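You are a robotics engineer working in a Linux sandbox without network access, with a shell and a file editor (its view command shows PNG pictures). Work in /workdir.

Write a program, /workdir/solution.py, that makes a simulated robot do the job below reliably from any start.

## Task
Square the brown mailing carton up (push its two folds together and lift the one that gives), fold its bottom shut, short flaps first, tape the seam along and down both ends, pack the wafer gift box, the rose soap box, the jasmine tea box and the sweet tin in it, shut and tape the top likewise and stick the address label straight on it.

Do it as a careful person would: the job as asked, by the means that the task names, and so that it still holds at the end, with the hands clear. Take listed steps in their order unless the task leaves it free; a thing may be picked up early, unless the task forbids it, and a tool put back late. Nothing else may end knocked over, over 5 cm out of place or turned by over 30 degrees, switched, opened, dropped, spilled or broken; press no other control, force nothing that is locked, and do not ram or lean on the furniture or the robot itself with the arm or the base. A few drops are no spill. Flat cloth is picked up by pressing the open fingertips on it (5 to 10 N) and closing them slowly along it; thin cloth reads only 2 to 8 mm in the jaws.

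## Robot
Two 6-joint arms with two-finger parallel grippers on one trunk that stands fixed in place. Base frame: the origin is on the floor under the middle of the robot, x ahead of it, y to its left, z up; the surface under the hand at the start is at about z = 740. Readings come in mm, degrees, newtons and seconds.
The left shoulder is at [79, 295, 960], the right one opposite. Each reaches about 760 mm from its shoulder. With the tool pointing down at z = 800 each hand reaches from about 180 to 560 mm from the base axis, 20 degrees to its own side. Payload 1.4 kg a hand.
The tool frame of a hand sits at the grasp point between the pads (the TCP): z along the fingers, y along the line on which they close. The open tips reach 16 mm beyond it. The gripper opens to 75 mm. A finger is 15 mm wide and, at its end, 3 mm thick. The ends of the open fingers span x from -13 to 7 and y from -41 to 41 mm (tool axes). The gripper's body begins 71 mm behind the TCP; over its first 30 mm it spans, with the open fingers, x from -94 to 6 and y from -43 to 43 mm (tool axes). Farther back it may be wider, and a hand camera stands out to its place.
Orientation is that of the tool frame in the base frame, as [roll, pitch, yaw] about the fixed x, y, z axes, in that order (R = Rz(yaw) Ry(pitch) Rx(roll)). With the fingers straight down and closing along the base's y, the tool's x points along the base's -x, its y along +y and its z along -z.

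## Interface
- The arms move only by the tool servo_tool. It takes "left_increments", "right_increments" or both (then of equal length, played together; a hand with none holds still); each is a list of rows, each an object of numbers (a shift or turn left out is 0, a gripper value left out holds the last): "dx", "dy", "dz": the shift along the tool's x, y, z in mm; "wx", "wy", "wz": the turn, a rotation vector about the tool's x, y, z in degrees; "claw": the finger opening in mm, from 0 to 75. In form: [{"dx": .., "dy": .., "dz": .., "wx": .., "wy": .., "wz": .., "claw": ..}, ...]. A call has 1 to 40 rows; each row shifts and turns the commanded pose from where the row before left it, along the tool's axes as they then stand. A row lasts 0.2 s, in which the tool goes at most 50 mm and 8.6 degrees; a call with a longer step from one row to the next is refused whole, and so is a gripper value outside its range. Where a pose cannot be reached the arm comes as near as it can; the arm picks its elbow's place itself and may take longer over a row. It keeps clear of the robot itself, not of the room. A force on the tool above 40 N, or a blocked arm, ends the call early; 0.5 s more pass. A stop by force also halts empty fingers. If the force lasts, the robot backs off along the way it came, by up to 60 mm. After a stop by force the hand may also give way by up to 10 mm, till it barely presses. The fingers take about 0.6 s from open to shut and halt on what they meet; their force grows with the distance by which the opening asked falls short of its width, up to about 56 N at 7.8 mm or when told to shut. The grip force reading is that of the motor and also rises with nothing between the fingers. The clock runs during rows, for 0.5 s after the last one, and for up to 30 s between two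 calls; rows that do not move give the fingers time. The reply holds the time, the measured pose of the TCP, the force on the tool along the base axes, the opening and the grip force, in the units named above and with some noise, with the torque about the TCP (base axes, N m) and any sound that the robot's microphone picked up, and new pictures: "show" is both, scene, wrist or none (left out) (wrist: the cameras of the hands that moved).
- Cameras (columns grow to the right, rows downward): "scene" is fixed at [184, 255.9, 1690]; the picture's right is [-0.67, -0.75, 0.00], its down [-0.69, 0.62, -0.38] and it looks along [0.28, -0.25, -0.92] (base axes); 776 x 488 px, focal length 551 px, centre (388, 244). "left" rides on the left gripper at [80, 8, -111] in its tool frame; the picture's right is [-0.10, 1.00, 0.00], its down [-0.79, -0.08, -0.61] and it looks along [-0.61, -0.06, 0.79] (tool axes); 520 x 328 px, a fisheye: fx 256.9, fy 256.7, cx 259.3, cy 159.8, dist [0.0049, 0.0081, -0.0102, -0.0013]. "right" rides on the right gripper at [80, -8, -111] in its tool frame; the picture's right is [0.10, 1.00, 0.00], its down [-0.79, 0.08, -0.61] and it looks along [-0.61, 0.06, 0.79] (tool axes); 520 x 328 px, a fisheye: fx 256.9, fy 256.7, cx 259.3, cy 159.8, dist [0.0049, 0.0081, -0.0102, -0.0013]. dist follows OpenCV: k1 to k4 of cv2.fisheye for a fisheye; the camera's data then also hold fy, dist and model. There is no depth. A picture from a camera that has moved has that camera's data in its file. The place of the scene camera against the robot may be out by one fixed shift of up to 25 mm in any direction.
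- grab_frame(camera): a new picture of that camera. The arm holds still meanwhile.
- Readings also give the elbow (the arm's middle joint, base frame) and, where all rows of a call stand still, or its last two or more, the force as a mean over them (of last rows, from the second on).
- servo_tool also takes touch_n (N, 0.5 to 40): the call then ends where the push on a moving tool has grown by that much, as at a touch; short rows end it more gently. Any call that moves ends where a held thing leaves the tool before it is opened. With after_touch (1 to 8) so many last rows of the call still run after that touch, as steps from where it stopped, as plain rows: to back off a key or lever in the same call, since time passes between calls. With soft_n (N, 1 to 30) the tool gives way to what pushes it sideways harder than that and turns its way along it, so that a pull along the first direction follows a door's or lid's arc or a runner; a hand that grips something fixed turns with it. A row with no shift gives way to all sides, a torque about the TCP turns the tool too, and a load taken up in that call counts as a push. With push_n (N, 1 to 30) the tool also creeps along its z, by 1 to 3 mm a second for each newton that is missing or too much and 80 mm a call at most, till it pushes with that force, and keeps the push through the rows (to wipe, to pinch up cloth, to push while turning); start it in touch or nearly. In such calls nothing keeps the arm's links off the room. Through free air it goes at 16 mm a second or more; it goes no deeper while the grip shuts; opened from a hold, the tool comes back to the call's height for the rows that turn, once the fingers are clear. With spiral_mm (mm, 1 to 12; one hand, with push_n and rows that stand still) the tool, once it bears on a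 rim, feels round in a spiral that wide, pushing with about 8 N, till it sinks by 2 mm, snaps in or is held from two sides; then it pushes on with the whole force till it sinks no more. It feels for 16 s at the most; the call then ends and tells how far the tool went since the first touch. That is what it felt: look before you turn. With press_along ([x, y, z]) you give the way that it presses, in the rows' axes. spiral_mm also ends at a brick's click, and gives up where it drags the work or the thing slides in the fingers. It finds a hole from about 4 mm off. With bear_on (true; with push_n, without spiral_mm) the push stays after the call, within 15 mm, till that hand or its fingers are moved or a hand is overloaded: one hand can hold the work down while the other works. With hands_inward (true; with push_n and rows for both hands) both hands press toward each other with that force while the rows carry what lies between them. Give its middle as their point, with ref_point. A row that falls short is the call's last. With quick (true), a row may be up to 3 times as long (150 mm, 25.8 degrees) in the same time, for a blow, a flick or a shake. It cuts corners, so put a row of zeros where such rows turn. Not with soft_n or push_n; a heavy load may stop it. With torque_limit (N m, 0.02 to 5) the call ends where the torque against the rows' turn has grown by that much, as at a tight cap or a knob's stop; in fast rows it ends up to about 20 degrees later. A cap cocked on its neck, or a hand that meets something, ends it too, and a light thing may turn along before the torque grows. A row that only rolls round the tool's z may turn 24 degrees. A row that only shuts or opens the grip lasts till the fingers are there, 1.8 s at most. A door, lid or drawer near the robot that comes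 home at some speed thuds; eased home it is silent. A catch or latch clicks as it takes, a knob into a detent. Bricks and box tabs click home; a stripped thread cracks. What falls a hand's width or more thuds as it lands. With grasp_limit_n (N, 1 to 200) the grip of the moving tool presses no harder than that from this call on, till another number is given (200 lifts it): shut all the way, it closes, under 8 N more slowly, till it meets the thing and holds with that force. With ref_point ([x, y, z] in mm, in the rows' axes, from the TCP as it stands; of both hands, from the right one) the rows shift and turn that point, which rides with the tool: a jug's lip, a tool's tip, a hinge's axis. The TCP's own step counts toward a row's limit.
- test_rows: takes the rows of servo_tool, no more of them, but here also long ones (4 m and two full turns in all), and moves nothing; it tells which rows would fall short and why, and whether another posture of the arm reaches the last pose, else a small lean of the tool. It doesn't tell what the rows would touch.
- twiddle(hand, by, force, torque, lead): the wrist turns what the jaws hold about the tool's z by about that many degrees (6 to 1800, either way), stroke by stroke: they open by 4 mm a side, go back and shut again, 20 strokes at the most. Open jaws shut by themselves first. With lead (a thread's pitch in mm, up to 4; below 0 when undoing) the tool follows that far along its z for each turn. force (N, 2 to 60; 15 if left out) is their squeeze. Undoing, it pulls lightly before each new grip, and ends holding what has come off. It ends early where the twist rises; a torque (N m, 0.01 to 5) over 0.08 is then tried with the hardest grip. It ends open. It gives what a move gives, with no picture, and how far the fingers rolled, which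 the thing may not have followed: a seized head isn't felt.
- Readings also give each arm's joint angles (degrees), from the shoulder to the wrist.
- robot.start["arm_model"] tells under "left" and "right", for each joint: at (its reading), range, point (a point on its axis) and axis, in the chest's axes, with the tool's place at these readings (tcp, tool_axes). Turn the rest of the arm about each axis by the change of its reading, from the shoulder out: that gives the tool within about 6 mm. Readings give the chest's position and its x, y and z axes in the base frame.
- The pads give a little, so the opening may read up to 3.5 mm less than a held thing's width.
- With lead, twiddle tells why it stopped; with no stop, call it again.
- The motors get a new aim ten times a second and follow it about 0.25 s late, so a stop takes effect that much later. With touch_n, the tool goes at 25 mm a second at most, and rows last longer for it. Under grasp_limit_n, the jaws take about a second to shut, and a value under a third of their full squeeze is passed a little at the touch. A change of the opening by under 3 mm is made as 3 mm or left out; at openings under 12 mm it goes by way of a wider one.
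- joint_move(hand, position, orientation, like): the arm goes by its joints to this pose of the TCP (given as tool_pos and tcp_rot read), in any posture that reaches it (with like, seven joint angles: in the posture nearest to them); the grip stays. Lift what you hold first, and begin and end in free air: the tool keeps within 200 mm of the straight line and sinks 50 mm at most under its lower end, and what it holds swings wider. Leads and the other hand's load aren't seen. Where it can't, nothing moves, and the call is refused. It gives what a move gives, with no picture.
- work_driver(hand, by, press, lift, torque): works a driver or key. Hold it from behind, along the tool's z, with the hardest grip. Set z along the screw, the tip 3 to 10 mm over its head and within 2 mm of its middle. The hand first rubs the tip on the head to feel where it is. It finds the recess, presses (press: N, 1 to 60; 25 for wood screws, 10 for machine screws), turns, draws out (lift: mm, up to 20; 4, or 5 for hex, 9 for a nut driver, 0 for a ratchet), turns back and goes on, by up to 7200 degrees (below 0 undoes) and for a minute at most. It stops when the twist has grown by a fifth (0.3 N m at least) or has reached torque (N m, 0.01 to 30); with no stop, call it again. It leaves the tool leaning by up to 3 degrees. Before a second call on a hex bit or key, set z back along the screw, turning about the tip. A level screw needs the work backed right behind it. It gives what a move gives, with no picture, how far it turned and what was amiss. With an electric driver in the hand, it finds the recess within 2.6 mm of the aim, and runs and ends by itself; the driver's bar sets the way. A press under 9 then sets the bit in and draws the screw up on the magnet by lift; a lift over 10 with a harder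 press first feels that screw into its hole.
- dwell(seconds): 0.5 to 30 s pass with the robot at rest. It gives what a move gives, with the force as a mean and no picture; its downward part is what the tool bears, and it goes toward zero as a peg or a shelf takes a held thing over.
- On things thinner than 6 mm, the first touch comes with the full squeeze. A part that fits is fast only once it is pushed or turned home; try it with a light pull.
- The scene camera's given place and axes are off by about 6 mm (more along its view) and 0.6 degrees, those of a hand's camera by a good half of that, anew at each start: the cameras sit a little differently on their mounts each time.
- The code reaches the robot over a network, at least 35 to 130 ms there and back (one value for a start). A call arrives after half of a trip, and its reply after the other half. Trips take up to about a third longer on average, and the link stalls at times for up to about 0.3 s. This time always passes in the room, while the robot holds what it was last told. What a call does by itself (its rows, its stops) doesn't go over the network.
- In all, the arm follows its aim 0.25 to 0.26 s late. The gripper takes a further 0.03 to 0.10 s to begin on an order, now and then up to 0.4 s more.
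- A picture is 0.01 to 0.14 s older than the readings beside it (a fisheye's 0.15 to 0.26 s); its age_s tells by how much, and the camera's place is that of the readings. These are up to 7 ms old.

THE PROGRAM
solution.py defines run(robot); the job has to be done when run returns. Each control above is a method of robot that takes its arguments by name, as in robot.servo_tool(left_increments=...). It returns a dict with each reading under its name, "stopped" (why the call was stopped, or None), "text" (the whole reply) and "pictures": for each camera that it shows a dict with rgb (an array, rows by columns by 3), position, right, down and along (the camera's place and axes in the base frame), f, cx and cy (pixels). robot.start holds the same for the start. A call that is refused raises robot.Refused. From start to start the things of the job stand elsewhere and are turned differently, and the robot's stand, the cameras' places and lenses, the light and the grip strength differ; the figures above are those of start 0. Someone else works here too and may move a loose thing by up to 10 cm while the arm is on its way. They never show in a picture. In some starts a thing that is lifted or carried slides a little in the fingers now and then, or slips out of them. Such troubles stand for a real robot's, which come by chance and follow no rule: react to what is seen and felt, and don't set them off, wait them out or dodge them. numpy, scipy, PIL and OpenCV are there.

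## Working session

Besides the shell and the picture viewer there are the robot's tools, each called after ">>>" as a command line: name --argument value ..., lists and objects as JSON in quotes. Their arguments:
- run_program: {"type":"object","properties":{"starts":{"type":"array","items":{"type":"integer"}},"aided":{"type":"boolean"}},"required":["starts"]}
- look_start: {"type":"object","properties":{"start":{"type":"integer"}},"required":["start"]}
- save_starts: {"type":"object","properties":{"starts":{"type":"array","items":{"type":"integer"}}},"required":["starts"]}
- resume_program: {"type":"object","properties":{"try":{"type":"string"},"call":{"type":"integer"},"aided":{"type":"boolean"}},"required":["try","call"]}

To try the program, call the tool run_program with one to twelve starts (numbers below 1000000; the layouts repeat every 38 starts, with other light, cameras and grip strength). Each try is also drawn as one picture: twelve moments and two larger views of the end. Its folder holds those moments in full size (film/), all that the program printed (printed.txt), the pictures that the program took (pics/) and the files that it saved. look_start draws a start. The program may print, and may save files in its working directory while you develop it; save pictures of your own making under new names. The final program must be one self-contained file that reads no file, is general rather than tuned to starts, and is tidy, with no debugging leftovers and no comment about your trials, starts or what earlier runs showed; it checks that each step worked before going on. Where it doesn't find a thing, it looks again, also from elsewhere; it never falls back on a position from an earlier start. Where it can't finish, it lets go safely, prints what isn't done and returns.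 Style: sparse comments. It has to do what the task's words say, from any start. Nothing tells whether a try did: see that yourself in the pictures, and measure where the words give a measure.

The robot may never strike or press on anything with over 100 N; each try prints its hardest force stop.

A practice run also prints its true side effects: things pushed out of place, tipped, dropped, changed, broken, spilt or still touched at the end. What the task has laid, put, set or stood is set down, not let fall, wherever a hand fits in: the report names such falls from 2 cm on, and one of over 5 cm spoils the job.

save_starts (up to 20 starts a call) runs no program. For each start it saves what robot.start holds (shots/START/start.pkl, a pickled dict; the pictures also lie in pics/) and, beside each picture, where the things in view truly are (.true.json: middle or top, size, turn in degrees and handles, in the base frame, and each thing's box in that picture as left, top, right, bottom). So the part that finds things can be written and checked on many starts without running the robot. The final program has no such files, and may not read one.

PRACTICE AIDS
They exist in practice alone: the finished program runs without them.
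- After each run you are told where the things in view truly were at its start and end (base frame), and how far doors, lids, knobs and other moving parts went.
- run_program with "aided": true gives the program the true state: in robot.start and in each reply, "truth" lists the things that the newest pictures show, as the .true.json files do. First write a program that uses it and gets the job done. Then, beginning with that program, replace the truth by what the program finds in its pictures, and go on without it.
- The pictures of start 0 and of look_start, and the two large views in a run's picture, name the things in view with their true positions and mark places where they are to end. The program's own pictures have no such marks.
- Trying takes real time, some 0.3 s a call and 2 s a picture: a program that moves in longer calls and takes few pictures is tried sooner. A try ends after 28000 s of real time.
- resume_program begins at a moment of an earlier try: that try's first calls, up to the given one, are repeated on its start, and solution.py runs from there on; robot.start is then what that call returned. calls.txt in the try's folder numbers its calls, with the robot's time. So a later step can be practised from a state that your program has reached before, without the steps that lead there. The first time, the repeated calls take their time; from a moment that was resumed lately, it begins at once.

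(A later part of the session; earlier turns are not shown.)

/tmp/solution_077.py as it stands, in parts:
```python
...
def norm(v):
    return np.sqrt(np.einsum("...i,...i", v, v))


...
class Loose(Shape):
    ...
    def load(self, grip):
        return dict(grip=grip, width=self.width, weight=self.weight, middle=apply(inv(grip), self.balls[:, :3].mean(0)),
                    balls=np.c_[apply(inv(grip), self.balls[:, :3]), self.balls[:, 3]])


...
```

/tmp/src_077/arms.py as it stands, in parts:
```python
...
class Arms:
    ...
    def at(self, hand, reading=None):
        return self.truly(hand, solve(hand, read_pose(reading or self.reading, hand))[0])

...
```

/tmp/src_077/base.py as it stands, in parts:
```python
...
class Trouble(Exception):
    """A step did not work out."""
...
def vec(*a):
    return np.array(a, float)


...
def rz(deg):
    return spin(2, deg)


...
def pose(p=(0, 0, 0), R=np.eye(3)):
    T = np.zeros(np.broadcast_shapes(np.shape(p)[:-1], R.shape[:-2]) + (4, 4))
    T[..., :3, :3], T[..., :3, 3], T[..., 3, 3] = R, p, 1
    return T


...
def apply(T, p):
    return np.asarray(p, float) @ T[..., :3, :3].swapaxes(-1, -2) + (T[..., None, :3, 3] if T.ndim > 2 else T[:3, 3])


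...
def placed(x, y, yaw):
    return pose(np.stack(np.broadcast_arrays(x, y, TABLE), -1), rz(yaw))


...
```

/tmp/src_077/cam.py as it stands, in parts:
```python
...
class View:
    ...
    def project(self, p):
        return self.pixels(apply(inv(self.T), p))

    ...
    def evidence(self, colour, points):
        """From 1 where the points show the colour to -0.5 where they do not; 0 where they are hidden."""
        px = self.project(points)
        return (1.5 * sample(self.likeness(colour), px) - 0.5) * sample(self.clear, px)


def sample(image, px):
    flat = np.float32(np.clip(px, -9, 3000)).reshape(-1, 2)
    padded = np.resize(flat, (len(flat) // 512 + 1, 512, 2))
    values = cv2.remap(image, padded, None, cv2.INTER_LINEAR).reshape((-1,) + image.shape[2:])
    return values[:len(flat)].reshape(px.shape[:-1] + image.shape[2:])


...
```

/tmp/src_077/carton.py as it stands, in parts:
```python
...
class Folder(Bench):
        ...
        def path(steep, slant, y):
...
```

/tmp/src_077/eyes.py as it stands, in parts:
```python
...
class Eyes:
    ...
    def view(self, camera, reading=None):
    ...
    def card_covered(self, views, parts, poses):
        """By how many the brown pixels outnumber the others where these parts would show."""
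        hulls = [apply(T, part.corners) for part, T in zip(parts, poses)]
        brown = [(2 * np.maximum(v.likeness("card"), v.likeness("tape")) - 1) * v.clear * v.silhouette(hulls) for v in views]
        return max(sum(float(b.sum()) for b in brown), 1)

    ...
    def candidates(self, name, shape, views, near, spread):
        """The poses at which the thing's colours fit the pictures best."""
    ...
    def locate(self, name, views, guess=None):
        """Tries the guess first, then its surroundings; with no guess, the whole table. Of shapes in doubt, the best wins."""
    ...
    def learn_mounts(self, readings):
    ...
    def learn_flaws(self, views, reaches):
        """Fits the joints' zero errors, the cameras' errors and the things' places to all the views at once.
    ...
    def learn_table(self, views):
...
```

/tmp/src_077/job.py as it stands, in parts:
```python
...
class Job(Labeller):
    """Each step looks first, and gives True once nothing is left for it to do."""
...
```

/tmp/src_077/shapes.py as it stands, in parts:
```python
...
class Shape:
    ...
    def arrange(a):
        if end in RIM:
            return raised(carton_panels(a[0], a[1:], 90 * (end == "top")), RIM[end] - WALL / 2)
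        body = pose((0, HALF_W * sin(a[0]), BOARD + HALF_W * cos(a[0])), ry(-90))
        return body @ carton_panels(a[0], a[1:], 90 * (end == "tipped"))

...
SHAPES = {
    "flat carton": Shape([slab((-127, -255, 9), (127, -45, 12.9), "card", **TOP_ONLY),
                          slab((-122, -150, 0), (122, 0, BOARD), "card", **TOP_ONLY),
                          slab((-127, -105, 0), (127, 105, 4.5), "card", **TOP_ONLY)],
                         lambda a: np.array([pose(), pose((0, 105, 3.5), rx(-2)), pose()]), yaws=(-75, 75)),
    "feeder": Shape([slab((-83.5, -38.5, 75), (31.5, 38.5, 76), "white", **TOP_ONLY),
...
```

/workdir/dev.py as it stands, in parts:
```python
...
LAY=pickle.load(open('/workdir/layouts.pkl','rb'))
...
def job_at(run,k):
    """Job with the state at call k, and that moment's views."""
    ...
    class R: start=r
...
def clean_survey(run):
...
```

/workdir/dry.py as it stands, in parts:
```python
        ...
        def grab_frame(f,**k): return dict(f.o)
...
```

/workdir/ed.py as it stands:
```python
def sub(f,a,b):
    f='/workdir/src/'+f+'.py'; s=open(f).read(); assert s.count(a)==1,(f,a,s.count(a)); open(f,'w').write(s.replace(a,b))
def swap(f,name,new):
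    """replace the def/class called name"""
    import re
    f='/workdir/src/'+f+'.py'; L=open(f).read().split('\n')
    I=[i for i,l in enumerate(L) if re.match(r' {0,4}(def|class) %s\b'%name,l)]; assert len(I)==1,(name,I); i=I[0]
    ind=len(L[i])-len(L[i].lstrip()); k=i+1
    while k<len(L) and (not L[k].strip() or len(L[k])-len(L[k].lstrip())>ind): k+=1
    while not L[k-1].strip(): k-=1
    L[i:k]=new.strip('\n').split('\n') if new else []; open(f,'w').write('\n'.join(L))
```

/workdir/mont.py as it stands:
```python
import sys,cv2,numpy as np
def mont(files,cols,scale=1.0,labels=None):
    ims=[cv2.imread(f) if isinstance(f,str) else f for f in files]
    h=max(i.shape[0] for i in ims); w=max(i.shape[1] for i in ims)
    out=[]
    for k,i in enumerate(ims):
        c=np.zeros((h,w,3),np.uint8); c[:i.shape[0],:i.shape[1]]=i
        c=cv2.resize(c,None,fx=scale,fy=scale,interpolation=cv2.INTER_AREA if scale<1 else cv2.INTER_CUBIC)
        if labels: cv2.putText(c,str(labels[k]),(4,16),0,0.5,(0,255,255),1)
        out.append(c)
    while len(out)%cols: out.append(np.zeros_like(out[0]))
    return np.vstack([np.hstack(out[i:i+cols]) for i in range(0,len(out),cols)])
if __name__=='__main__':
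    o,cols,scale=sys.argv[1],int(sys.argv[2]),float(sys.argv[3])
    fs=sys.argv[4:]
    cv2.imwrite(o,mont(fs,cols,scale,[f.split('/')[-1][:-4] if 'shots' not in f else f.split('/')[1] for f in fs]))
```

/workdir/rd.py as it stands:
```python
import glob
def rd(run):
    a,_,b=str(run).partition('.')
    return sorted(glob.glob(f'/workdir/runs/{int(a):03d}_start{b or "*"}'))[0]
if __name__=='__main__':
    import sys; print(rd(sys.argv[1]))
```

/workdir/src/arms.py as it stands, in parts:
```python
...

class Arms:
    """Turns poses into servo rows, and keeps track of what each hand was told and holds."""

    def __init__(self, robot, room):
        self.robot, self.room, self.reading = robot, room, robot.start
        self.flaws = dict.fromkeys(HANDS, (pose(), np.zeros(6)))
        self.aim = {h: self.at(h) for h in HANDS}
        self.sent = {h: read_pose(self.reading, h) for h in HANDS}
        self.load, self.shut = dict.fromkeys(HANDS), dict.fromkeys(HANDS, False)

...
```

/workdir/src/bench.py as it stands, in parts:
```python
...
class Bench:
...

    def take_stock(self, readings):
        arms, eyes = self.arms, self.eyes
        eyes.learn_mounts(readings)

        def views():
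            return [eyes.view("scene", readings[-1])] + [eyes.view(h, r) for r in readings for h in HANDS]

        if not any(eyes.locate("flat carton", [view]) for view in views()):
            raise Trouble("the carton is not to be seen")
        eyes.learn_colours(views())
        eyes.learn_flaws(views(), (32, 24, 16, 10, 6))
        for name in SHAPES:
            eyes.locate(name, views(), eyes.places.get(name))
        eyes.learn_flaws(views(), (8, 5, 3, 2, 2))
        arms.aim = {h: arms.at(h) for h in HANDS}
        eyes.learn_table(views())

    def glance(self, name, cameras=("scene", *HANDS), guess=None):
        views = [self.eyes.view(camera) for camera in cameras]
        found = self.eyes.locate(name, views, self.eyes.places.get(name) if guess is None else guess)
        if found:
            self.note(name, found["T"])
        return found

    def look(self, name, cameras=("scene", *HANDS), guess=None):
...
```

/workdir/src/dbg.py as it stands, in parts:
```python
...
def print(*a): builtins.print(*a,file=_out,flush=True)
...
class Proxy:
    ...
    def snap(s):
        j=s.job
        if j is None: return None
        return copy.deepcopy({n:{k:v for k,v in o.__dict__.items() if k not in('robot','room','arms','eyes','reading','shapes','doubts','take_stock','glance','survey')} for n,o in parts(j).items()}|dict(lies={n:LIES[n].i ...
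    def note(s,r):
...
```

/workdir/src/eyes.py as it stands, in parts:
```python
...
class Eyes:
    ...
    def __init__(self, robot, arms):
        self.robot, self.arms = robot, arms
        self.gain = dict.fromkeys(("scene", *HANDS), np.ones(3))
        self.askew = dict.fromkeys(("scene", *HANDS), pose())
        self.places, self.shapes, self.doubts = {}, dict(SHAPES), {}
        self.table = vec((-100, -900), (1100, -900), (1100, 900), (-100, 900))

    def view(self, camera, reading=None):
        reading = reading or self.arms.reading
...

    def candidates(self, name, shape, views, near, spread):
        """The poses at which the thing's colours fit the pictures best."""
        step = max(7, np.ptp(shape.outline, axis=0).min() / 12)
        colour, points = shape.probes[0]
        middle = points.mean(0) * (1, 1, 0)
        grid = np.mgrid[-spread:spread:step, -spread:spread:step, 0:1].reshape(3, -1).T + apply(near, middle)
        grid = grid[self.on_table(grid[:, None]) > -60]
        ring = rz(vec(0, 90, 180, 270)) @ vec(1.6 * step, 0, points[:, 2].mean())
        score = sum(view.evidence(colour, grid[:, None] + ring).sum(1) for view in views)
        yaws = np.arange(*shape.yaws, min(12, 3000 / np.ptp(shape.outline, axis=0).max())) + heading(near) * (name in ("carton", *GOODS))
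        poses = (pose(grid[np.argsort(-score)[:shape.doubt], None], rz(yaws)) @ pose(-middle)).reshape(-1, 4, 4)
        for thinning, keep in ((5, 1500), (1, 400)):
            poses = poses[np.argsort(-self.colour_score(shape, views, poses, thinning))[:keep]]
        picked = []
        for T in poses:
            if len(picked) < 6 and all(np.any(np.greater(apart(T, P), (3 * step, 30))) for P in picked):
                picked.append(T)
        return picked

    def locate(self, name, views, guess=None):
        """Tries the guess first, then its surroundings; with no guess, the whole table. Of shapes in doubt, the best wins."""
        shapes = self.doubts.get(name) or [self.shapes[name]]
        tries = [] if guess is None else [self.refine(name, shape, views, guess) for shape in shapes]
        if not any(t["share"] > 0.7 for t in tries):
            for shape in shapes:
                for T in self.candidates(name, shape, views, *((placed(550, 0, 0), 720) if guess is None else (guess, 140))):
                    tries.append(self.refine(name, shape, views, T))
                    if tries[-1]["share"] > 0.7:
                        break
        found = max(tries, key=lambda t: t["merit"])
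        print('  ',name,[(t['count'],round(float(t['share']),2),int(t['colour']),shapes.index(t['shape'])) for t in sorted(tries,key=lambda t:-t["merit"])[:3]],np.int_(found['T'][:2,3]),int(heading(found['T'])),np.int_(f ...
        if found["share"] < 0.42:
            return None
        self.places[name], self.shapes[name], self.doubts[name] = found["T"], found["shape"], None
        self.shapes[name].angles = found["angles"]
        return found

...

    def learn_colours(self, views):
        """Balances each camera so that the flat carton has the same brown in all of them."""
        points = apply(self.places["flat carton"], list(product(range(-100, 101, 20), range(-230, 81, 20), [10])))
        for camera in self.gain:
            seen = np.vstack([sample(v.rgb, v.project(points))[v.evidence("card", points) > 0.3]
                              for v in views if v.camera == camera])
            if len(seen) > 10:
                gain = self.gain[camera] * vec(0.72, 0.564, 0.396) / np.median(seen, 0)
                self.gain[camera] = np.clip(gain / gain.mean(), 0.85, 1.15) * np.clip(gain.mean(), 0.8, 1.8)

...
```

View /workdir/runs/077_start46/film.png

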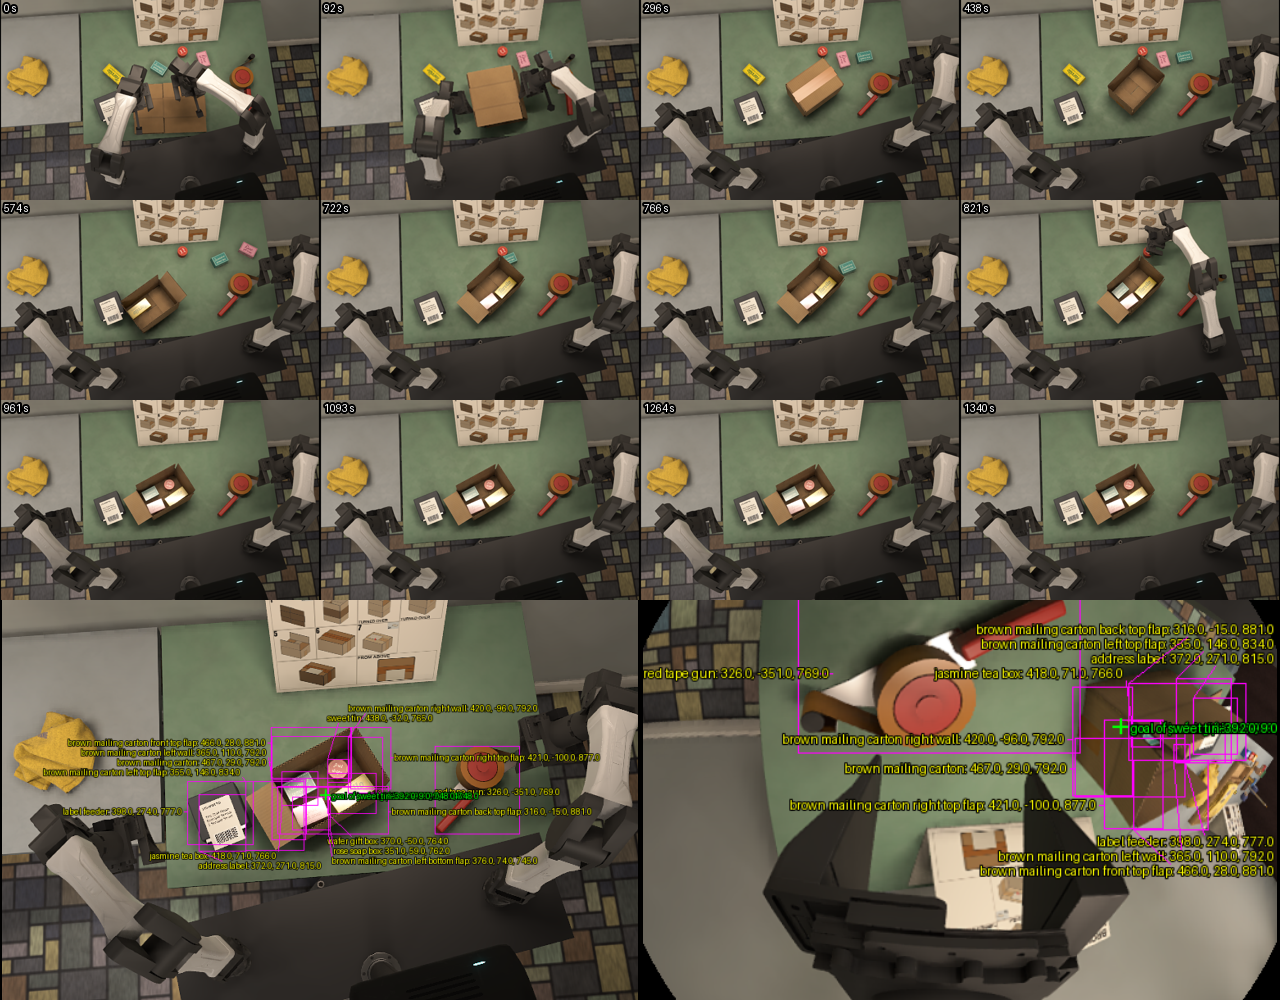

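```bash
cd /workdir && cat > cq.py <<'EOF'
# cq.py RUN cols scale cam t0 t1 [x0,y0,x1,y1]: pictures of a clean run by robot time
import sys,glob,os,cv2
from mont import mont
from rd import rd
d=rd(sys.argv[1]); C=[l.split() for l in open(d+'/calls.txt')]
F=sorted(glob.glob(d+'/pics/*.png'),key=lambda f:int(os.path.basename(f).split('_')[0]))[11:]
G=[c for c in C if c[3]=='grab_frame']; assert len(F)==len(G),(len(F),len(G))
S=[(f,c) for f,c in zip(F,G) if os.path.basename(f).split('_')[1][0] in sys.argv[4] and float(sys.argv[5])<=float(c[1])<=float(sys.argv[6])]
b=[int(x) for x in sys.argv[7].split(',')] if len(sys.argv)>7 else (0,0,999,999)
m=mont([cv2.imread(f)[b[1]:b[3],b[0]:b[2]].copy() for f,c in S],int(sys.argv[2]),float(sys.argv[3]),['#%s %ss'%(c[0],c[1]) for f,c in S]); print(m.shape,len(S)); cv2.imwrite('v/a.png',m)
EOF
python3 cq.py 77.46 4 0.8 s 505 575 200,60,660,380; awk '$2>535 && $2<575' runs/077_start46/calls.txt | cut -c1-40 | tr '\n' ';' | sed 's/ s servo_tool//g'
```

```text
(256, 1472, 3) 4
297 543.2;298 546.1;299 548.3;300 549.1;301 550.0;302 550.8;303 559.3;304 560.7;305 561.7;306 562.7;307 563.9;308 565.3;309 566.6;310 571.0;311 572.0;312 572.8 s joint_move;313 573.6 s joint_move;314 573.7 s grab_frame;315 573.8 s grab_frame;316 573.9 s grab_frame;
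```

View /workdir/v/a.png

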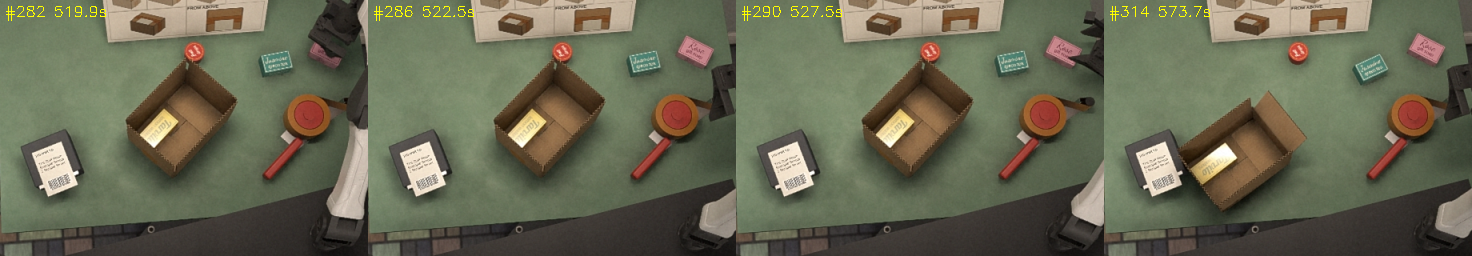

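```bash
cd /workdir && awk '$1>=288 && $1<=297' runs/077_start46/calls.txt | tr '\n' ';'; cat > solution.py <<'EOF'
def run(robot):
    print(robot.start["text"][:700])
    for c in ("scene", "left", "right"):
        robot.grab_frame(camera=c)
EOF
```

```text
288 522.8 s grab_frame;289 527.4 s servo_tool;290 527.5 s grab_frame;291 527.7 s grab_frame;292 528.8 s servo_tool;293 530.2 s servo_tool;294 531.4 s servo_tool;295 533.4 s servo_tool;296 534.8 s servo_tool;297 543.2 s servo_tool;
```

>>> resume_program --try "077_start46" --call 297 --aided true

```text
start 46: the program ran to its end; ended at 544 s after 3 calls; force stops 0; side effects: pc soap is still touched; picture: runs/083_start46/film.png
truly, at the start (base frame, mm): wafer gift box middle [562.0, 222.0, 757.0], turned 35.0 degrees; brown mailing carton inside top [303.0, 75.0, 818.0], turned -102.0 degrees; rose soap box middle [528.0, -236.0, 755.0], turned -178.0 degrees; jasmine tea box middle [536.0, -5.0, 759.0], turned -138.0 degrees; sweet tin middle [594.0, -145.0, 757.0], turned 17.0 degrees; address label middle [372.0, 271.0, 815.0], turned -82.0 degrees; brown mailing carton back wall middle [315.0, -81.0, 751.0], turned to 178.0 degrees (shut 90.0, open 0.0); brown mailing carton back top flap middle [401.0, -100.0, 751.0], turned to 0.0 degrees (shut 90.0, open 0.0); brown mailing carton back bottom flap middle [228.0, -62.0, 751.0], turned to 0.0 degrees (shut 90.0, open 0.0); brown mailing carton left bottom flap middle [270.0, 113.0, 748.0], turned to 0.0 degrees (shut 90.0, open 0.0); brown mailing carton left wall middle [353.0, 95.0, 748.0], turned to 2.0 degrees (shut 90.0, open 0.0); brown mailing carton front bottom flap middle [259.0, 84.0, 742.0], turned to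 0.0 degrees (shut 90.0, open 0.0); brown mailing carton front top flap middle [433.0, 47.0, 742.0], turned to 0.0 degrees (shut 90.0, open 0.0); label feeder middle [398.0, 274.0, 777.0], turned -82.0 degrees; brown mailing carton left top flap middle [436.0, 77.0, 748.0], turned to 0.0 degrees (shut 90.0, open 0.0); red tape gun middle [347.0, -396.0, 769.0], turned -12.0 degrees
truly, at the end (base frame, mm): brown mailing carton middle [294.0, -5.0, 792.0], turned 114.0 degrees; wafer gift box middle [373.0, 85.0, 764.0], turned 115.0 degrees; brown mailing carton inside top [364.0, 27.0, 748.0], turned 114.0 degrees; rose soap box middle [432.0, -70.0, 927.0], turned 144.0 degrees; jasmine tea box middle [505.0, -317.0, 759.0], turned -79.0 degrees; sweet tin middle [594.0, -145.0, 757.0], turned 17.0 degrees; address label middle [372.0, 271.0, 815.0], turned -82.0 degrees; brown mailing carton left top flap middle [407.0, -68.0, 877.0], turned to 2.2 degrees (shut 90.0, open 0.0); brown mailing carton back top flap middle [435.0, 61.0, 881.0], turned to -2.6 degrees (shut 90.0, open 0.0); brown mailing carton front top flap middle [295.0, -5.0, 881.0], turned to 1.1 degrees (shut 90.0, open 0.0); brown mailing carton left wall middle [408.0, -70.0, 792.0], turned to 89.0 degrees (shut 90.0, open 0.0); brown mailing carton back wall middle [433.0, 60.0, 792.0], turned to 91.0 degrees (shut 90.0, open 0.0); brown mailing carton left bottom flap middle [391.0, -35.0, 746.0], turned to 90.0 degrees (shut 90.0, open 0.0); brown mailing carton right top flap middle [320.0, 125.0, 877.0], turned to 0.1 degrees (shut 90.0, open 0.0); brown mailing carton back bottom flap middle [399.0, 45.0, 742.0], turned to 90.2 degrees (shut 90.0, open 0.0); label feeder middle [398.0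, 274.0, 777.0], turned -82.0 degrees
truly, parts that move: brown mailing carton back wall turns from 90 (shut) to 0 (open) degrees: 178 at the start, 45 to 178 on the way, 91 at the end; brown mailing carton back top flap turns from 90 (shut) to 0 (open) degrees: 0 at the start, -17.8 to 1.7 on the way, -2.6 at the end; brown mailing carton back bottom flap turns from 90 (shut) to 0 (open) degrees: 0 at the start, -19.5 to 90.3 on the way, 90.2 at the end; brown mailing carton left bottom flap turns from 90 (shut) to 0 (open) degrees: 0 at the start, 0 to 144.2 on the way, 90 at the end; brown mailing carton left wall turns from 90 (shut) to 0 (open) degrees: 2 at the start, 2 to 135 on the way, 89 at the end; brown mailing carton front bottom flap turns from 90 (shut) to 0 (open) degrees: 0 at the start, 0 to 90.3 on the way, 90.3 at the end; brown mailing carton front top flap turns from 90 (shut) to 0 (open) degrees: 0 at the start, 0 to 6 on the way, 1.1 at the end; brown mailing carton left top flap turns from 90 (shut) to 0 (open) degrees: 0 at the start, 0 to 2.2 on the way, 2.2 at the end
t: 543.2
left_tool_pos: [294.5, 419.2, 976.9]
left_tcp_rot: [-160.5, 4.7, -179.1]
left_contact_force: [-0.7, 0.4, -1.1]
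left_torque: [0.01, -0.03, 0.02]
left_opening: 74.9
left_gripper_force: 0.0
left_joint angles: [-33.5, 11.9, 0.0, 93.7, 81.4, 71.2, -34.6]
left_elbow: [122.0, 340.9, 1218.0]
right_tool_pos: [430.6, -76.4, 979.8]
right_tcp_rot: [-174.8, -25.0, -56.6]
right_contact_force: [-3.7, -4.7, -2.2]
right_torque: [-0.01, -0.05, -0.01]
right_opening: 51.5
right_gripper_force: 19.0
right_joint angles: [45.9, 36.2, 0.0, 64.7, 79.3, 115.5, -78.6]
right_elbow: [182.0, -174.1, 1173.0]
right joints allow a turn about the tool's z of: [60.0, -30.0]
chest position: [-0.2, -0.1, 960.0]
chest ax
```

```bash
cd /workdir && cp /tmp/solution_077.py solution.py; ls -d runs/0[67]* | wc -l; cat > /tmp/e.py <<'EOF'
import pickle,glob,numpy as np,re,os
for d in sorted(glob.glob('runs/06[4-9]*')+glob.glob('runs/07[0-6]*')):
    if not os.path.exists(d+'/log.pkl'): continue
    L=pickle.load(open(d+'/log.pkl','rb')); t=open(d+'/out.txt').read()
    tag={int(a):b for a,b in re.findall(r'^#(\d+) (\S+)',t,re.M)}
    last={}; ev=[]
    for k,r in enumerate(L):
        if not r or not r.get('pictures'): continue
        for th in r.get('truth') or []:
            n=th['name']
            if 'now' in th or n in('brown mailing carton','address label'): continue
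            p=np.array(th.get('centre',th.get('top',[0,0,0])))
            if n in last and np.linalg.norm((p-last[n][1])[:2])>22:
                ks=range(last[n][0],k+1); tags=[tag[i] for i in ks if i in tag]
                dist=min([np.linalg.norm(np.array(L[i][h+'_tool_pos'])-last[n][1]) for i in ks if i in tag for h in('left','right')] or [999])
                if 'inside' in n:
                    if not any(re.search('carry|stand_up|slide|square|fold_short|creases',x) for x in tags): ev.append('carton %d-%d %s %s'%(ks[0],k,np.int_(p-last[n][1])[:2],sorted({x.split('/')[0] for x in tags})))
                elif dist>75 and abs(p[2]-last[n][1][2])<4 and p[2]<880 and not any('put' in x or 'tape' in x for x in tags): ev.append('%s %d-%d %s d%d %s'%(n[:8],ks[0],k,np.int_(p-last[n][1])[:2],dist,tags[-1:]))
            last[n]=k,p
    if ev: print(d[5:],ev)
EOF
python3 - < /tmp/e.py | cut -c1-260
```

```text
95
064_start14 ["carton 201-204 [51 -6] ['seal']"]
064_start15 ["wafer gi 372-379 [-68 -41] d78 ['park/travel']", "wafer gi 382-389 [  3 -22] d78 ['park/travel']", "wafer gi 392-399 [ 40 -49] d121 ['park/travel']", "rose soa 392-399 [-75 -14] d96 ['park/travel']"]
064_start2 ["wafer gi 329-336 [-70 -46] d93 ['park/travel']", "wafer gi 339-346 [ 37 -64] d110 ['park/travel']", "rose soa 339-346 [-72  -5] d106 ['park/travel']", "wafer gi 349-356 [22 -2] d108 ['park/travel']"]
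064_start27 ["wafer gi 310-317 [-61 -46] d82 ['park/travel']", "rose soa 310-317 [-16  86] d77 ['park/travel']", "wafer gi 330-337 [ 31 -47] d127 ['park/travel']", "rose soa 330-337 [-76  -5] d106 ['park/travel']"]
064_start4 ["wafer gi 309-316 [-62 -49] d85 ['park/travel']", "wafer gi 319-326 [ 38 -59] d109 ['park/travel']", "rose soa 319-326 [-77  -3] d100 ['park/travel']"]
068_start12 ["carton 133-151 [14 25] ['cut', 'pick', 'seal', 'tack', 'take_gun', 'tape']"]
068_start14 ["wafer gi 329-336 [-73 -66] d86 ['park/travel']", "wafer gi 339-346 [ 43 -59] d117 ['park/travel']", "rose soa 339-346 [-70  -4] d102 ['park/travel']"]
068_start2 ["wafer gi 326-333 [-68 -59] d85 ['park/travel']", "wafer gi 336-343 [ 49 -55] d117 ['park/travel']", "rose soa 336-343 [-72   0] d104 ['park/travel']"]
068_start22 ["wafer gi 332-339 [-65 -46] d91 ['park/travel']", "rose soa 332-339 [-29  91] d77 ['park/travel']", "wafer gi 352-359 [ 31 -50] d124 ['park/travel']", "rose soa 352-359 [-76 -12] d101 ['park/travel']"]
068_start25 ["sweet ti 10-17 [22  3] d124 ['park/travel']"]
068_start3 ["carton 150-160 [ 35 -42] ['park', 'steps', 'take_gun']", "carton 200-210 [ -5 125] ['park', 'steps', 'take_gun']", "carton 264-275 [ 20 -42] ['hover', 'park', 'steps']"]
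068_start33 ["label fe 270-273 [-32  20] d158 ['bring/drag']"]
068_start8 ["wafer gi 324-331 [-70 -54] d87 ['park/travel']", "wafer gi 344-351 [ 41 -47] d123 ['park/travel']", "rose soa 344-351 [-73 -11] d101 ['park/travel']"]
071_start12 ["wafer gi 337-344 [-65 -34] d85 ['park/travel']", "wafer gi 357-364 [ 46 -47] d120 ['park/travel']", "rose soa 357-364 [-63  -4] d102 ['park/travel']", "rose soa 367-374 [-23 -17] d78 ['park/travel']"]
071_start16 ["wafer gi 317-324 [-63 -39] d80 ['park/travel']", "wafer gi 327-334 [ 42 -58] d114 ['park/travel']", "rose soa 327-334 [-81   8] d109 ['park/travel']", "wafer gi 337-344 [24  2] d102 ['park/travel']"]
071_start2 ["wafer gi 306-313 [-66 -50] d88 ['park/travel']", "wafer gi 316-323 [ 41 -54] d118 ['park/travel']", "rose soa 316-323 [-73  -4] d104 ['park/travel']"]
071_start22 ["wafer gi 270-271 [40 40] d87 ['pick/travel']", "wafer gi 360-367 [-68 -48] d90 ['park/travel']", "wafer gi 370-377 [ 39 -66] d112 ['park/travel']", "rose soa 370-377 [-83  -6] d104 ['park/travel']", "wafer gi 380-387 [22 -5] d112 ['park/travel']"
071_start24 ["wafer gi 303-310 [-75 -46] d100 ['park/travel']", "wafer gi 313-320 [ 38 -64] d119 ['park/travel']", "rose soa 313-320 [-89 -19] d104 ['park/travel']"]
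071_start25 ["sweet ti 10-17 [23  3] d124 ['park/travel']", "wafer gi 306-313 [-89 -19] d92 ['park/travel']", "rose soa 306-313 [-28  86] d77 ['park/travel']", "wafer gi 316-323 [ 18 -34] d78 ['park/travel']", "rose soa 316-323 [-7 28] d121 ['park/travel']", "
071_start3 ["carton 167-177 [  3 131] ['park', 'steps', 'take_gun']", "carton 209-220 [-15 -53] ['fold_long', 'park', 'seal', 'steps']"]
071_start34 ["wafer gi 318-325 [-60 -59] d91 ['park/travel']", "rose soa 318-325 [-26  93] d75 ['park/travel']", "wafer gi 328-335 [ 44 -50] d118 ['park/travel']", "rose soa 328-335 [-79   0] d97 ['park/travel']", "wafer gi 338-345 [25  0] d106 ['park/travel']
071_start37 ["wafer gi 301-308 [-75 -45] d88 ['park/travel']", "rose soa 301-308 [-29  95] d76 ['park/travel']", "wafer gi 311-318 [ 53 -65] d105 ['park/travel']", "rose soa 311-318 [-75  -6] d106 ['park/travel']"]
073_start33 ["wafer gi 505-512 [-74 -34] d87 ['park/travel']", "rose soa 505-512 [-26 107] d77 ['park/travel']", "wafer gi 515-522 [ 39 -70] d102 ['park/travel']", "rose soa 515-522 [-86  -7] d101 ['park/travel']", "jasmine  535-536 [  1 -57] d89 ['pick/travel
074_start0 ["wafer gi 327-334 [-74 -40] d97 ['park/travel']", "wafer gi 337-350 [ 36 -74] d109 ['park/travel']", "rose soa 337-350 [-88 -11] d107 ['park/travel']"]
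074_start17 ["wafer gi 331-338 [-71 -35] d88 ['park/travel']", "rose soa 331-338 [-22  98] d81 ['park/travel']", "wafer gi 341-348 [ 31 -73] d104 ['park/travel']", "rose soa 341-348 [-91  -2] d98 ['park/travel']", "wafer gi 351-358 [24 -2] d114 ['park/travel']
074_start18 ["wafer gi 334-341 [-83 -24] d81 ['park/travel']", "rose soa 334-341 [-26  75] d88 ['park/travel']", "wafer gi 344-351 [ 19 -39] d75 ['park/travel']", "rose soa 344-351 [-8 31] d119 ['park/travel']", "wafer gi 354-361 [ 33 -48] d126 ['park/travel']
074_start19 ["wafer gi 373-380 [-68 -36] d95 ['park/travel']", "wafer gi 383-390 [ 53 -63] d110 ['park/travel']", "rose soa 383-390 [-77  -5] d108 ['park/travel']", "rose soa 393-400 [-16 -18] d90 ['park/travel']", "carton 549-783 [-48  34] ['bring', 'cut', 'f
074_start20 ["wafer gi 384-391 [-80 -62] d88 ['park/travel']"]
074_start21 ["wafer gi 315-322 [-69 -40] d84 ['park/travel']", "rose soa 315-322 [-20  89] d79 ['park/travel']", "wafer gi 335-342 [ 31 -46] d129 ['park/travel']", "rose soa 335-342 [-77  -8] d105 ['park/travel']"]
074_start24 ["wafer gi 314-321 [-59  24] d100 ['park/travel']", "wafer gi 324-331 [-25 -32] d115 ['park/travel']", "rose soa 324-331 [-66  12] d102 ['park/travel']"]
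074_start3 ["carton 204-235 [23 -4] ['cut', 'let_go', 'park', 'pick', 'put', 'tack', 'take_gun']", "wafer gi 473-480 [-67 -59] d87 ['park/travel']", "rose soa 483-490 [-63   4] d106 ['park/travel']", "wafer gi 480-491 [ 40 -50] d124 ['park/travel']", "wafer gi
074_start5 ["wafer gi 316-323 [-53 -50] d83 ['park/travel']", "wafer gi 326-333 [ 45 -51] d123 ['park/travel']", "rose soa 326-333 [-72   5] d116 ['park/travel']"]
074_start6 ["wafer gi 236-237 [ 34 -46] d85 ['pick/travel']", "wafer gi 382-389 [-64 -47] d86 ['park/travel']", "rose soa 382-389 [-17  93] d75 ['park/travel']", "wafer gi 392-399 [ 36 -66] d111 ['park/travel']", "rose soa 392-399 [-89  -1] d104 ['park/travel'
075_start7 ["rose soa 335-337 [-48  17] d83 ['_run_code/<module>']", "rose soa 365-367 [-42  24] d82 ['_run_code/<module>']"]
076_start20 ["carton 219-230 [-30 133] ['cut', 'park', 'put', 'seal', 'tape']", "carton 256-268 [ 13 -29] ['pick', 'seal', 'take_gun', 'tape']", "carton 268-282 [ 44 171] ['cut', 'park', 'put', 'seal', 'tape']", "wafer gi 468-475 [-69 -60] d88 ['park/travel']"
076_start23 ["wafer gi 298-305 [-62 -50] d92 ['park/travel']", "rose soa 298-305 [-27  97] d76 ['park/travel']", "wafer gi 308-315 [ 41 -54] d121 ['park/travel']", "rose soa 308-315 [-78  -1] d105 ['park/travel']"]
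076_start26 ["wafer gi 338-345 [-66 -48] d81 ['park/travel']", "wafer gi 348-355 [ 41 -56] d114 ['park/travel']", "rose soa 348-355 [-72  -7] d105 ['park/travel']"]
076_start28 ["wafer gi 305-312 [-81 -36] d87 ['park/travel']", "rose soa 305-312 [-40  88] d82 ['park/travel']", "wafer gi 315-322 [ 56 -69] d108 ['park/travel']", "rose soa 315-322 [-68  -1] d117 ['park/travel']", "wafer gi 374-381 [19 16] d100 ['park/travel'
076_start30 ["wafer gi 318-325 [-62 -41] d85 ['park/travel']", "rose soa 318-325 [-19  89] d78 ['park/travel']", "wafer gi 328-335 [ 47 -61] d108 ['park/travel']", "rose soa 328-335 [-72   5] d109 ['park/travel']", "rose soa 338-345 [-19 -15] d85 ['park/travel
076_start31 ["wafer gi 314-321 [-68 -47] d97 ['park/travel']", "wafer gi 324-331 [ 44 -58] d123 ['park/travel']", "rose soa 324-331 [-79   2] d114 ['park/travel']"]
076_start32 ["wafer gi 322-329 [-63 -41] d90 ['park/travel']", "wafer gi 332-339 [ 59 -58] d113 ['park/travel']", "rose soa 332-339 [-78  10] d108 ['park/travel']"]
076_start36 ["rose soa 313-320 [-29  92] d76 ['park/travel']", "rose soa 323-330 [-83  -4] d106 ['park/travel']", "wafer gi 312-338 [ -26 -113] d92 ['park/travel']"]
076_start7 ["rose soa 352-356 [-54  10] d79 ['park/travel']", "wafer gi 415-422 [-72 -40] d80 ['park/travel']", "rose soa 415-422 [-20  84] d77 ['park/travel']", "wafer gi 425-432 [  7 -27] d78 ['park/travel']", "wafer gi 435-442 [ 33 -42] d129 ['park/travel']
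```

```bash
cd /workdir && cat > /tmp/e.py <<'EOF'
from ed import *
sub('eyes','''    def candidates(self, name, shape, views, near, spread):
        """The poses at which the thing's colours fit the pictures best."""
''','''    def candidates(self, name, shape, views, guess=None):
        """The poses at which the thing's colours fit the pictures best."""
        near, spread = (placed(550, 0, 0), 720) if guess is None else (guess, 140)
''')
sub('eyes','''self.candidates(name, shape, views, *((placed(550, 0, 0), 720) if guess is None else (guess, 140)))''','''self.candidates(name, shape, views, guess)''')
swap('eyes','learn_colours','''
    def learn_colours(self, views, F):
        """Balances each camera so that the flat carton has the same brown in all of them."""
        points = apply(F, list(product(range(-100, 101, 20), range(-230, 81, 20), [10])))
        for camera in self.gain:
            seen = np.vstack([sample(v.rgb, v.project(points))[v.evidence("card", points) > 0.3]
                              for v in views if v.camera == camera])
            if len(seen) > 10:
                gain = self.gain[camera] * vec(0.72, 0.564, 0.396) / np.median(seen, 0)
                self.gain[camera] = np.clip(gain / gain.mean(), 0.78, 1.25) * np.clip(gain.mean(), 0.8, 2)
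''')
swap('bench','take_stock','''
    def take_stock(self, readings):
        arms, eyes = self.arms, self.eyes

        def views():
            return [eyes.view("scene", readings[-1])] + [eyes.view(h, r) for r in readings for h in HANDS]

        eyes.reset()
        eyes.learn_mounts(readings)
        guess = eyes.candidates("flat carton", SHAPES["flat carton"], views())[0]
        eyes.learn_colours(views(), guess)
        if not any(eyes.locate("flat carton", [view], guess) for view in views()):
            raise Trouble("the carton is not to be seen")
        eyes.learn_colours(views(), eyes.places["flat carton"])
        eyes.learn_flaws(views(), (32, 24, 16, 10, 6))
        for name in SHAPES:
            eyes.locate(name, views(), eyes.places.get(name))
        share = eyes.learn_flaws(views(), (8, 5, 3, 2, 2))
        print('survey share', share)
        if share < 0.4:
            raise Trouble("the pictures do not agree")
        arms.aim = {h: arms.at(h) for h in HANDS}
        eyes.learn_table(views())
''')
sub('eyes','''        self.gain = dict.fromkeys(("scene", *HANDS), np.ones(3))
''','''        self.gain = dict.fromkeys(("scene", *HANDS), np.ones(3))
        self.reset()

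    def reset(self):
        self.arms.flaws = dict.fromkeys(HANDS, FLAWLESS)
''')
sub('arms','''dict.fromkeys(HANDS, (pose(), np.zeros(6)))''','''dict.fromkeys(HANDS, FLAWLESS)''')
sub('arms','''class Arms:
''','''FLAWLESS = pose(), np.zeros(6)


class Arms:
''')
EOF
python3 - < /tmp/e.py; cat > sv.py <<'EOF'
# survey stress test: sv.py part seed strength
exec(open('dev.py').read())
import builtins,re
part,seed,K=int(sys.argv[1]),int(sys.argv[2]),float(sys.argv[3]); lines=[]
def print(*a): lines.append(' '.join(map(str,a)))
runs={}
for d in sorted(glob.glob('runs/0*_start*')):
    s=int(d.split('start')[1]); r='%d.%d'%(int(d[5:8]),s)
    if os.path.exists(d+'/out.txt') and re.search(r'^#4 \S*survey',open(d+'/out.txt').read(),re.M) and os.path.exists(d+'/log.pkl'): runs[s]=r
    elif not os.path.exists(d+'/out.txt') and os.path.exists(f'shots/{s}') and s>37 and len(os.listdir(d+'/pics'))>40: runs[s]=r
for s,r in sorted(runs.items())[part::2]:
    if len(sys.argv)>4 and str(s) not in sys.argv[4:]: continue
    if os.path.exists(rd(r)+'/log.pkl'):
        L=load(r); R=[dict(x,pictures=dict(x['pictures'])) for x in L[1:5]]; R[-1]['pictures'].update(L[5]['pictures'])
        class F: start=L[0]
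        j=Job(F); j.arms.reading=R[-1]
    else: j,R=clean_survey(r)
    rng=np.random.default_rng(seed*1000+s); G={c:np.exp(K*(rng.normal(0,.05,3)+rng.normal(0,.15)+rng.normal(0,.04)*vec(1,0,-1))) for c in('scene',*HANDS)}
    for x in R:
        for c,p in x['pictures'].items(): x['pictures'][c]=dict(p,rgb=np.uint8(np.clip(p['rgb']*G[c],0,255)))
    lines.clear()
    try: j.take_stock(R)
    except Trouble as t: builtins.print(r,'TROUBLE',t); continue
    e={n:int(norm((j.eyes.places[n]-T)[:2,3])) if n in j.eyes.places else 999 for n,T in LAY[s%38].items() if n!='table'}
    builtins.print(r,lines[-1][13:17],*['%s=%d'%(n,v) for n,v in e.items() if v>(25 if n=='leaflet' else 9)],end=' | ',flush=True)
EOF
export OMP_NUM_THREADS=1; (python3 sv.py 0 1 1 > /tmp/a.txt 2>&1 & python3 sv.py 1 1 1 > /tmp/b.txt 2>&1; wait); cat /tmp/a.txt /tmp/b.txt
```

```text
74.0 0.90 | 71.2 0.77 | 64.4 0.92 | 74.6 0.88 leaflet=999 | 69.8 0.82 | 63.10 0.94 | 71.12 0.79 feeder=11 | 68.14 0.66 | 71.16 0.92 | 74.18 0.86 | 76.20 0.90 | 71.22 0.91 | 74.24 0.93 | 76.26 0.89 | 76.28 0.90 wafer gift box=11 rose soap box=11 jasmine tea box=10 sweet tin=10 feeder=10 | 76.30 0.91 | 76.32 0.76 | 71.34 0.82 jasmine tea box=11 | 76.36 0.92 | 77.38 0.90 | 77.40 0.62 | 77.42 0.85 | 77.44 0.92 | 77.47 0.93 | 61.1 0.92 | 76.3 0.87 gun=999 | 74.5 0.91 | 76.7 0.94 | 63.9 0.91 | 63.11 0.61 leaflet=999 | 63.13 0.90 | 64.15 0.88 | 74.17 0.85 wafer gift box=10 rose soap box=10 jasmine tea box=10 sweet tin=10 | 74.19 0.91 | 74.21 0.93 | 76.23 0.90 | 71.25 0.90 | 64.27 0.93 | 62.29 0.92 | 76.31 0.57 wafer gift box=11 jasmine tea box=11 feeder=999 | 71.33 0.84 | 61.35 0.93 | 71.37 0.92 | 77.39 0.93 | 77.41 0.89 gun=16 | 77.43 0.86 sweet tin=999 | 77.46 0.92 | 77.57 0.92 | 
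```

```bash
cd /workdir && cat src/label.py
```

```text
# ---------------------------------------------------------------- labelling
# A label's frame lies in its middle, with x along it and away from the end that is gripped.

LABEL_ON_FEEDER = pose((-26, 0, 75.5))
TAB, GAPE = 38.0, 58.0
LABEL = slab((-57.5, -38.5, -1), (57.5, 38.5, 0), "white", **TOP_ONLY)
LABEL_BEYOND_TAB = slab((-TAB / 2, -38.5, -1), (57.5, 38.5, 0), "white", only=(0, 1, 2), **TOP_ONLY)


def label_grip(tilt, slant, side, twist=0, share=1):
    """The fingers at the free corner on that side, which the lower one has bent up by a share of the tilt."""
    bend, lean = tilt * share, 50 + (tilt - 50) * share
    corner = vec(-TAB / 2 - TAB * cos(bend), side * (38 - 12 * share), TAB * sin(bend))
    R = rz(side * twist * (share - 1)) @ ry(lean - 90)
    return pose(corner, R) @ tips((GAPE / 2 * (1 - share), 0, -19), down(90 * side, slant))


class Labeller(Packer):
    """Takes the label from its feeder with the left hand, and sticks it on along the seam."""

    label_pressed = False

    def label_place(self):
        return self.eyes.places["carton"] @ pose((-22, 0, RIM["top"] + BOARD), rz(-90))

    def laying(self, slant, side):
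        """The hand's way while the label settles from its far end on."""
        return [self.label_place() @ pose((50 * (1 - cos(a)), 0, 2 * TAB * sin(a) + z)) @ label_grip(45, slant, side)
                for a, z in ((52, 45), (52, 5), (35, 0), (18, 0), (0, -2))]

    def label_near(self, L):
        """By how much the label lies off this place in x, y and angle, or None if it does not lie there."""
        views = [self.eyes.view(camera) for camera in ("scene", *HANDS)]
        off, count, share = fit(views, [LABEL], lambda x: (L @ pose((x[0], x[1], 1), rz(x[2])))[None], (0, 0, 0), (25, 25, 15))
        print('   label', off, count, share)
        return off if count > 15 and share > 0.55 else None

    def label_hold(self, slant, side):
        """The slant and the shift at which the label is seen to sit in the fingers, or None."""
        def place(x):
            return (self.arms.at(LEFT) @ inv(label_grip(x[1], x[0], side) @ pose(x[2:])))[None]

        views = [self.eyes.view(camera) for camera in ("scene", RIGHT)]
        x, count, share = fit(views, [LABEL_BEYOND_TAB], place, (slant, -10, 0, 0, 0), (20, 12, 8, 8, 8))
        print('   label held', x, count, share)
        return (x[0], x[2:] * (1, 0.7, 0.5)) if count > 15 and share > 0.65 else None

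    def take_label(self):
        arms = self.arms

        def way(L, *style):
            under = raised(label_grip(*style, 0), -10)
            before, bending = under @ pose(-28 * UP), [label_grip(*style, share) for share in (0, 0.35, 0.7, 1)]
            return L @ np.array([raised(before, 40), before, under, *bending, shifted(bending[-1], (15, 0, 90))])

        def plan(L):
            def rate(style):
                return min(arms.ease(LEFT, way(L, *style)[:5], ("feeder",), GAPE), arms.ease(LEFT, way(L, *style)[5:], ("feeder",), 15),
                           arms.ease(LEFT, self.laying(*style[1:3]), ("carton",), 0) + 5)

            styles = product((20, 35, 50, 65), (55, 68, 80), (-15, -30), (-1, 1))
            return choose([(tilt, slant, side, twist) for twist, tilt, slant, side in styles], rate, "take the label", 10)

        L = self.look("feeder") @ LABEL_ON_FEEDER
        if self.label_near(L) is None:
            raise Trouble("the label is not on its feeder")
        for _ in range(4):
            style = plan(L)
            arms.travel(LEFT, way(L, *style)[0], claw=GAPE, rest=1)
            L = self.look("feeder", ("scene", LEFT)) @ LABEL_ON_FEEDER
            above, before, *path, lifted = way(L, *style)
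            if near(above, arms.aim[LEFT], 25, 20):
                break
        arms.settle(LEFT, before)
        path = shifted(np.array(path), (arms.aim[LEFT] - before)[:3, 3] * 0.7)
        arms.go(LEFT, path[:2], speed=50)
        pic(LEFT)
        for T, share in zip(path[2:], (0.65, 0.3)):
            arms.go(LEFT, T, speed=50, turn=25, claw=GAPE * share)
            pic(LEFT)
        arms.go(LEFT, path[-1], claw=0, rest=4, grasp_limit_n=7)
        arms.grip(LEFT, 0, grasp_limit_n=200)
        pic(LEFT)
        arms.go(LEFT, lifted, speed=50)
        sheet = apply(inv(label_grip(0, *style[1:3])), list(product((-15, 15, 40), (-20, 20), [0])))
        arms.load[LEFT] = dict(name="label", balls=np.c_[sheet, np.full(6, 22)], weight=0, middle=(0, 0, 0), width=0, hold=style[1:3])

    def dab(self, x, y=0, force=6):
        T = self.label_place() @ tips((x, y, 0), down(90, 8, 22))
        return [raised(T, 14), pressing(RIGHT, T, -force * UP)]

    def lay_label(self):
        """The glue holds on to the finger too, so the right hand keeps the label down while the left one lets go."""
        arms, L, (slant, side) = self.arms, self.label_place(), self.arms.load[LEFT]["hold"]
        arms.travel(LEFT, self.laying(slant, side)[0], rest=3)
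        hold = self.label_hold(slant, side)
        if hold is None:
            self.park(LEFT)
            if self.label_near(self.eyes.places["feeder"] @ LABEL_ON_FEEDER) is not None:
                arms.load[LEFT] = None
                raise Trouble("the label did not come off its feeder")
        slant, shift = hold or (slant, (0, 0, 0))
        path = self.laying(slant, side) @ pose(shift)
        arms.travel(LEFT, path[0])
        arms.go(LEFT, path[1:], speed=50, rest=1)
        arms.load[LEFT] = None
        arms.travel(RIGHT, raised(self.dab(22)[0], 25), claw=0)
        arms.go(RIGHT, self.dab(22, 0, 10), speed=60, rest=1)
        arms.grip(LEFT, 14)
        arms.go(LEFT, [shifted(path[-1], L[:3, :3] @ vec(x, 0, z)) for x, z in ((-25, -6), (-70, 0))], speed=40)
        arms.go(LEFT, raised(arms.aim[LEFT], 50))
        arms.go(RIGHT, self.dab(22)[0], speed=80)

    def press_label(self, off=(0, 0)):
        spots = [(47, 0), (9, 0), (-9, 0), (-28, 0), (-46, 0), *product((-42, 0, 42), (-25, 25))]
        self.arms.travel(RIGHT, raised(self.dab(*spots[0])[0], 10), claw=0)
        for spot in spots:
            above, pressed = self.dab(*np.add(spot, off[:2]))
            self.arms.go(RIGHT, [above, pressed, pressed, pressed, pressed, above], speed=80)
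        self.arms.go(RIGHT, raised(above, 40))
        self.label_pressed = True

    def label(self):
        self.turn(WORK_YAW + 11)
        off = None if self.arms.load[LEFT] else self.label_near(self.label_place())
        if off is None:
            if not self.arms.load[LEFT]:
                self.take_label()
            self.lay_label()
            self.press_label()
        elif not self.label_pressed:
            self.press_label(off)
        elif abs(off[2]) > 6:
            raise Trouble("the label is askew")
        else:
            return True
```

```bash
cd /workdir && export OMP_NUM_THREADS=1; S="38 39 40 41 42 43 44 46 47 57 31 11 14"; (python3 sv.py 0 1 0 $S > /tmp/a.txt 2>&1 & python3 sv.py 1 1 0 $S > /tmp/b.txt 2>&1; wait); cat /tmp/a.txt /tmp/b.txt; echo; cat > /tmp/e.py <<'EOF'
exec(open('dev.py').read())
import re,builtins,collections
steps=np.vstack([[0,0,0],25*rz(np.arange(0,360,45))[:,:,0]])
rng=np.random.default_rng(0); out=collections.defaultdict(list)
for run in ['76.23','76.26','76.28','76.30','76.31','76.32','76.36','76.7']:
    L=load(run); _load=load; load=lambda r:L
    t=open(rd(run)+'/out.txt').read(); tag={int(a):b for a,b in re.findall(r'^#(\d+) (\S+)',t,re.M)}
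    for k,r in enumerate(L):
        if 'scene' not in (r.get('pictures') or {}) or 'carton' not in (r.get('state') or {}).get('eyes',{}).get('places',{}): continue
        tg=tag[max(i for i in tag if i<=k)]
        if not re.search('hover|pack|tape/|lay_label',tg): continue
        j,V=job_at(run,k); S,sh=j.eyes.places['carton'],j.eyes.shapes['carton']; v=V['scene']
        def gain(S):
            c=[j.eyes.card_covered([v],sh.parts,pose(s)@S@sh.arrange(sh.angles)) for s in steps]; return max(c[1:])-c[0]
        out[tg].append([gain(S)]+[gain(pose(d*rz(rng.uniform(0,360))[:,0])@S) for d in(15,25,40,70,100)])
    load=_load
for tg,a in out.items():
    a=np.array(a); print(tg,len(a),'true: max',np.int_(np.percentile(a[:,0],(50,95,100))),'moved 15,25,40,70,100: 5%',np.int_(np.percentile(a[:,1:],5,axis=0)),'50%',np.int_(np.median(a[:,1:],0)))
EOF
python3 - < /tmp/e.py
```

```text
68.14 0.90 | 77.38 0.90 | 77.40 0.90 | 77.42 0.91 | 77.44 0.92 | 77.47 0.93 | 63.11 0.92 | 76.31 0.91 | 77.39 0.93 | 77.41 0.92 gun=999 | 77.43 0.88 sweet tin=999 | 77.46 0.92 | 77.57 0.92 | 
hover/travel 222 true: max [-2296  -736  1571] moved 15,25,40,70,100: 5% [-462 1120 1369   78    0] 50% [ 674 2837 3097 2830  890]
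tape/roll 33 true: max [-907 -549 -469] moved 15,25,40,70,100: 5% [-345 1074  849 1121    2] 50% [ 446 1927 2625 2420 1788]
steps/pack 32 true: max [-1707  -987  -883] moved 15,25,40,70,100: 5% [-395  853   51    0    0] 50% [ 426 2090 1752    0    0]
lay_label/travel 16 true: max [-2070 -1067 -1067] moved 15,25,40,70,100: 5% [-315  994 1315    0    0] 50% [ 685 1988 2584 1382    0]
```

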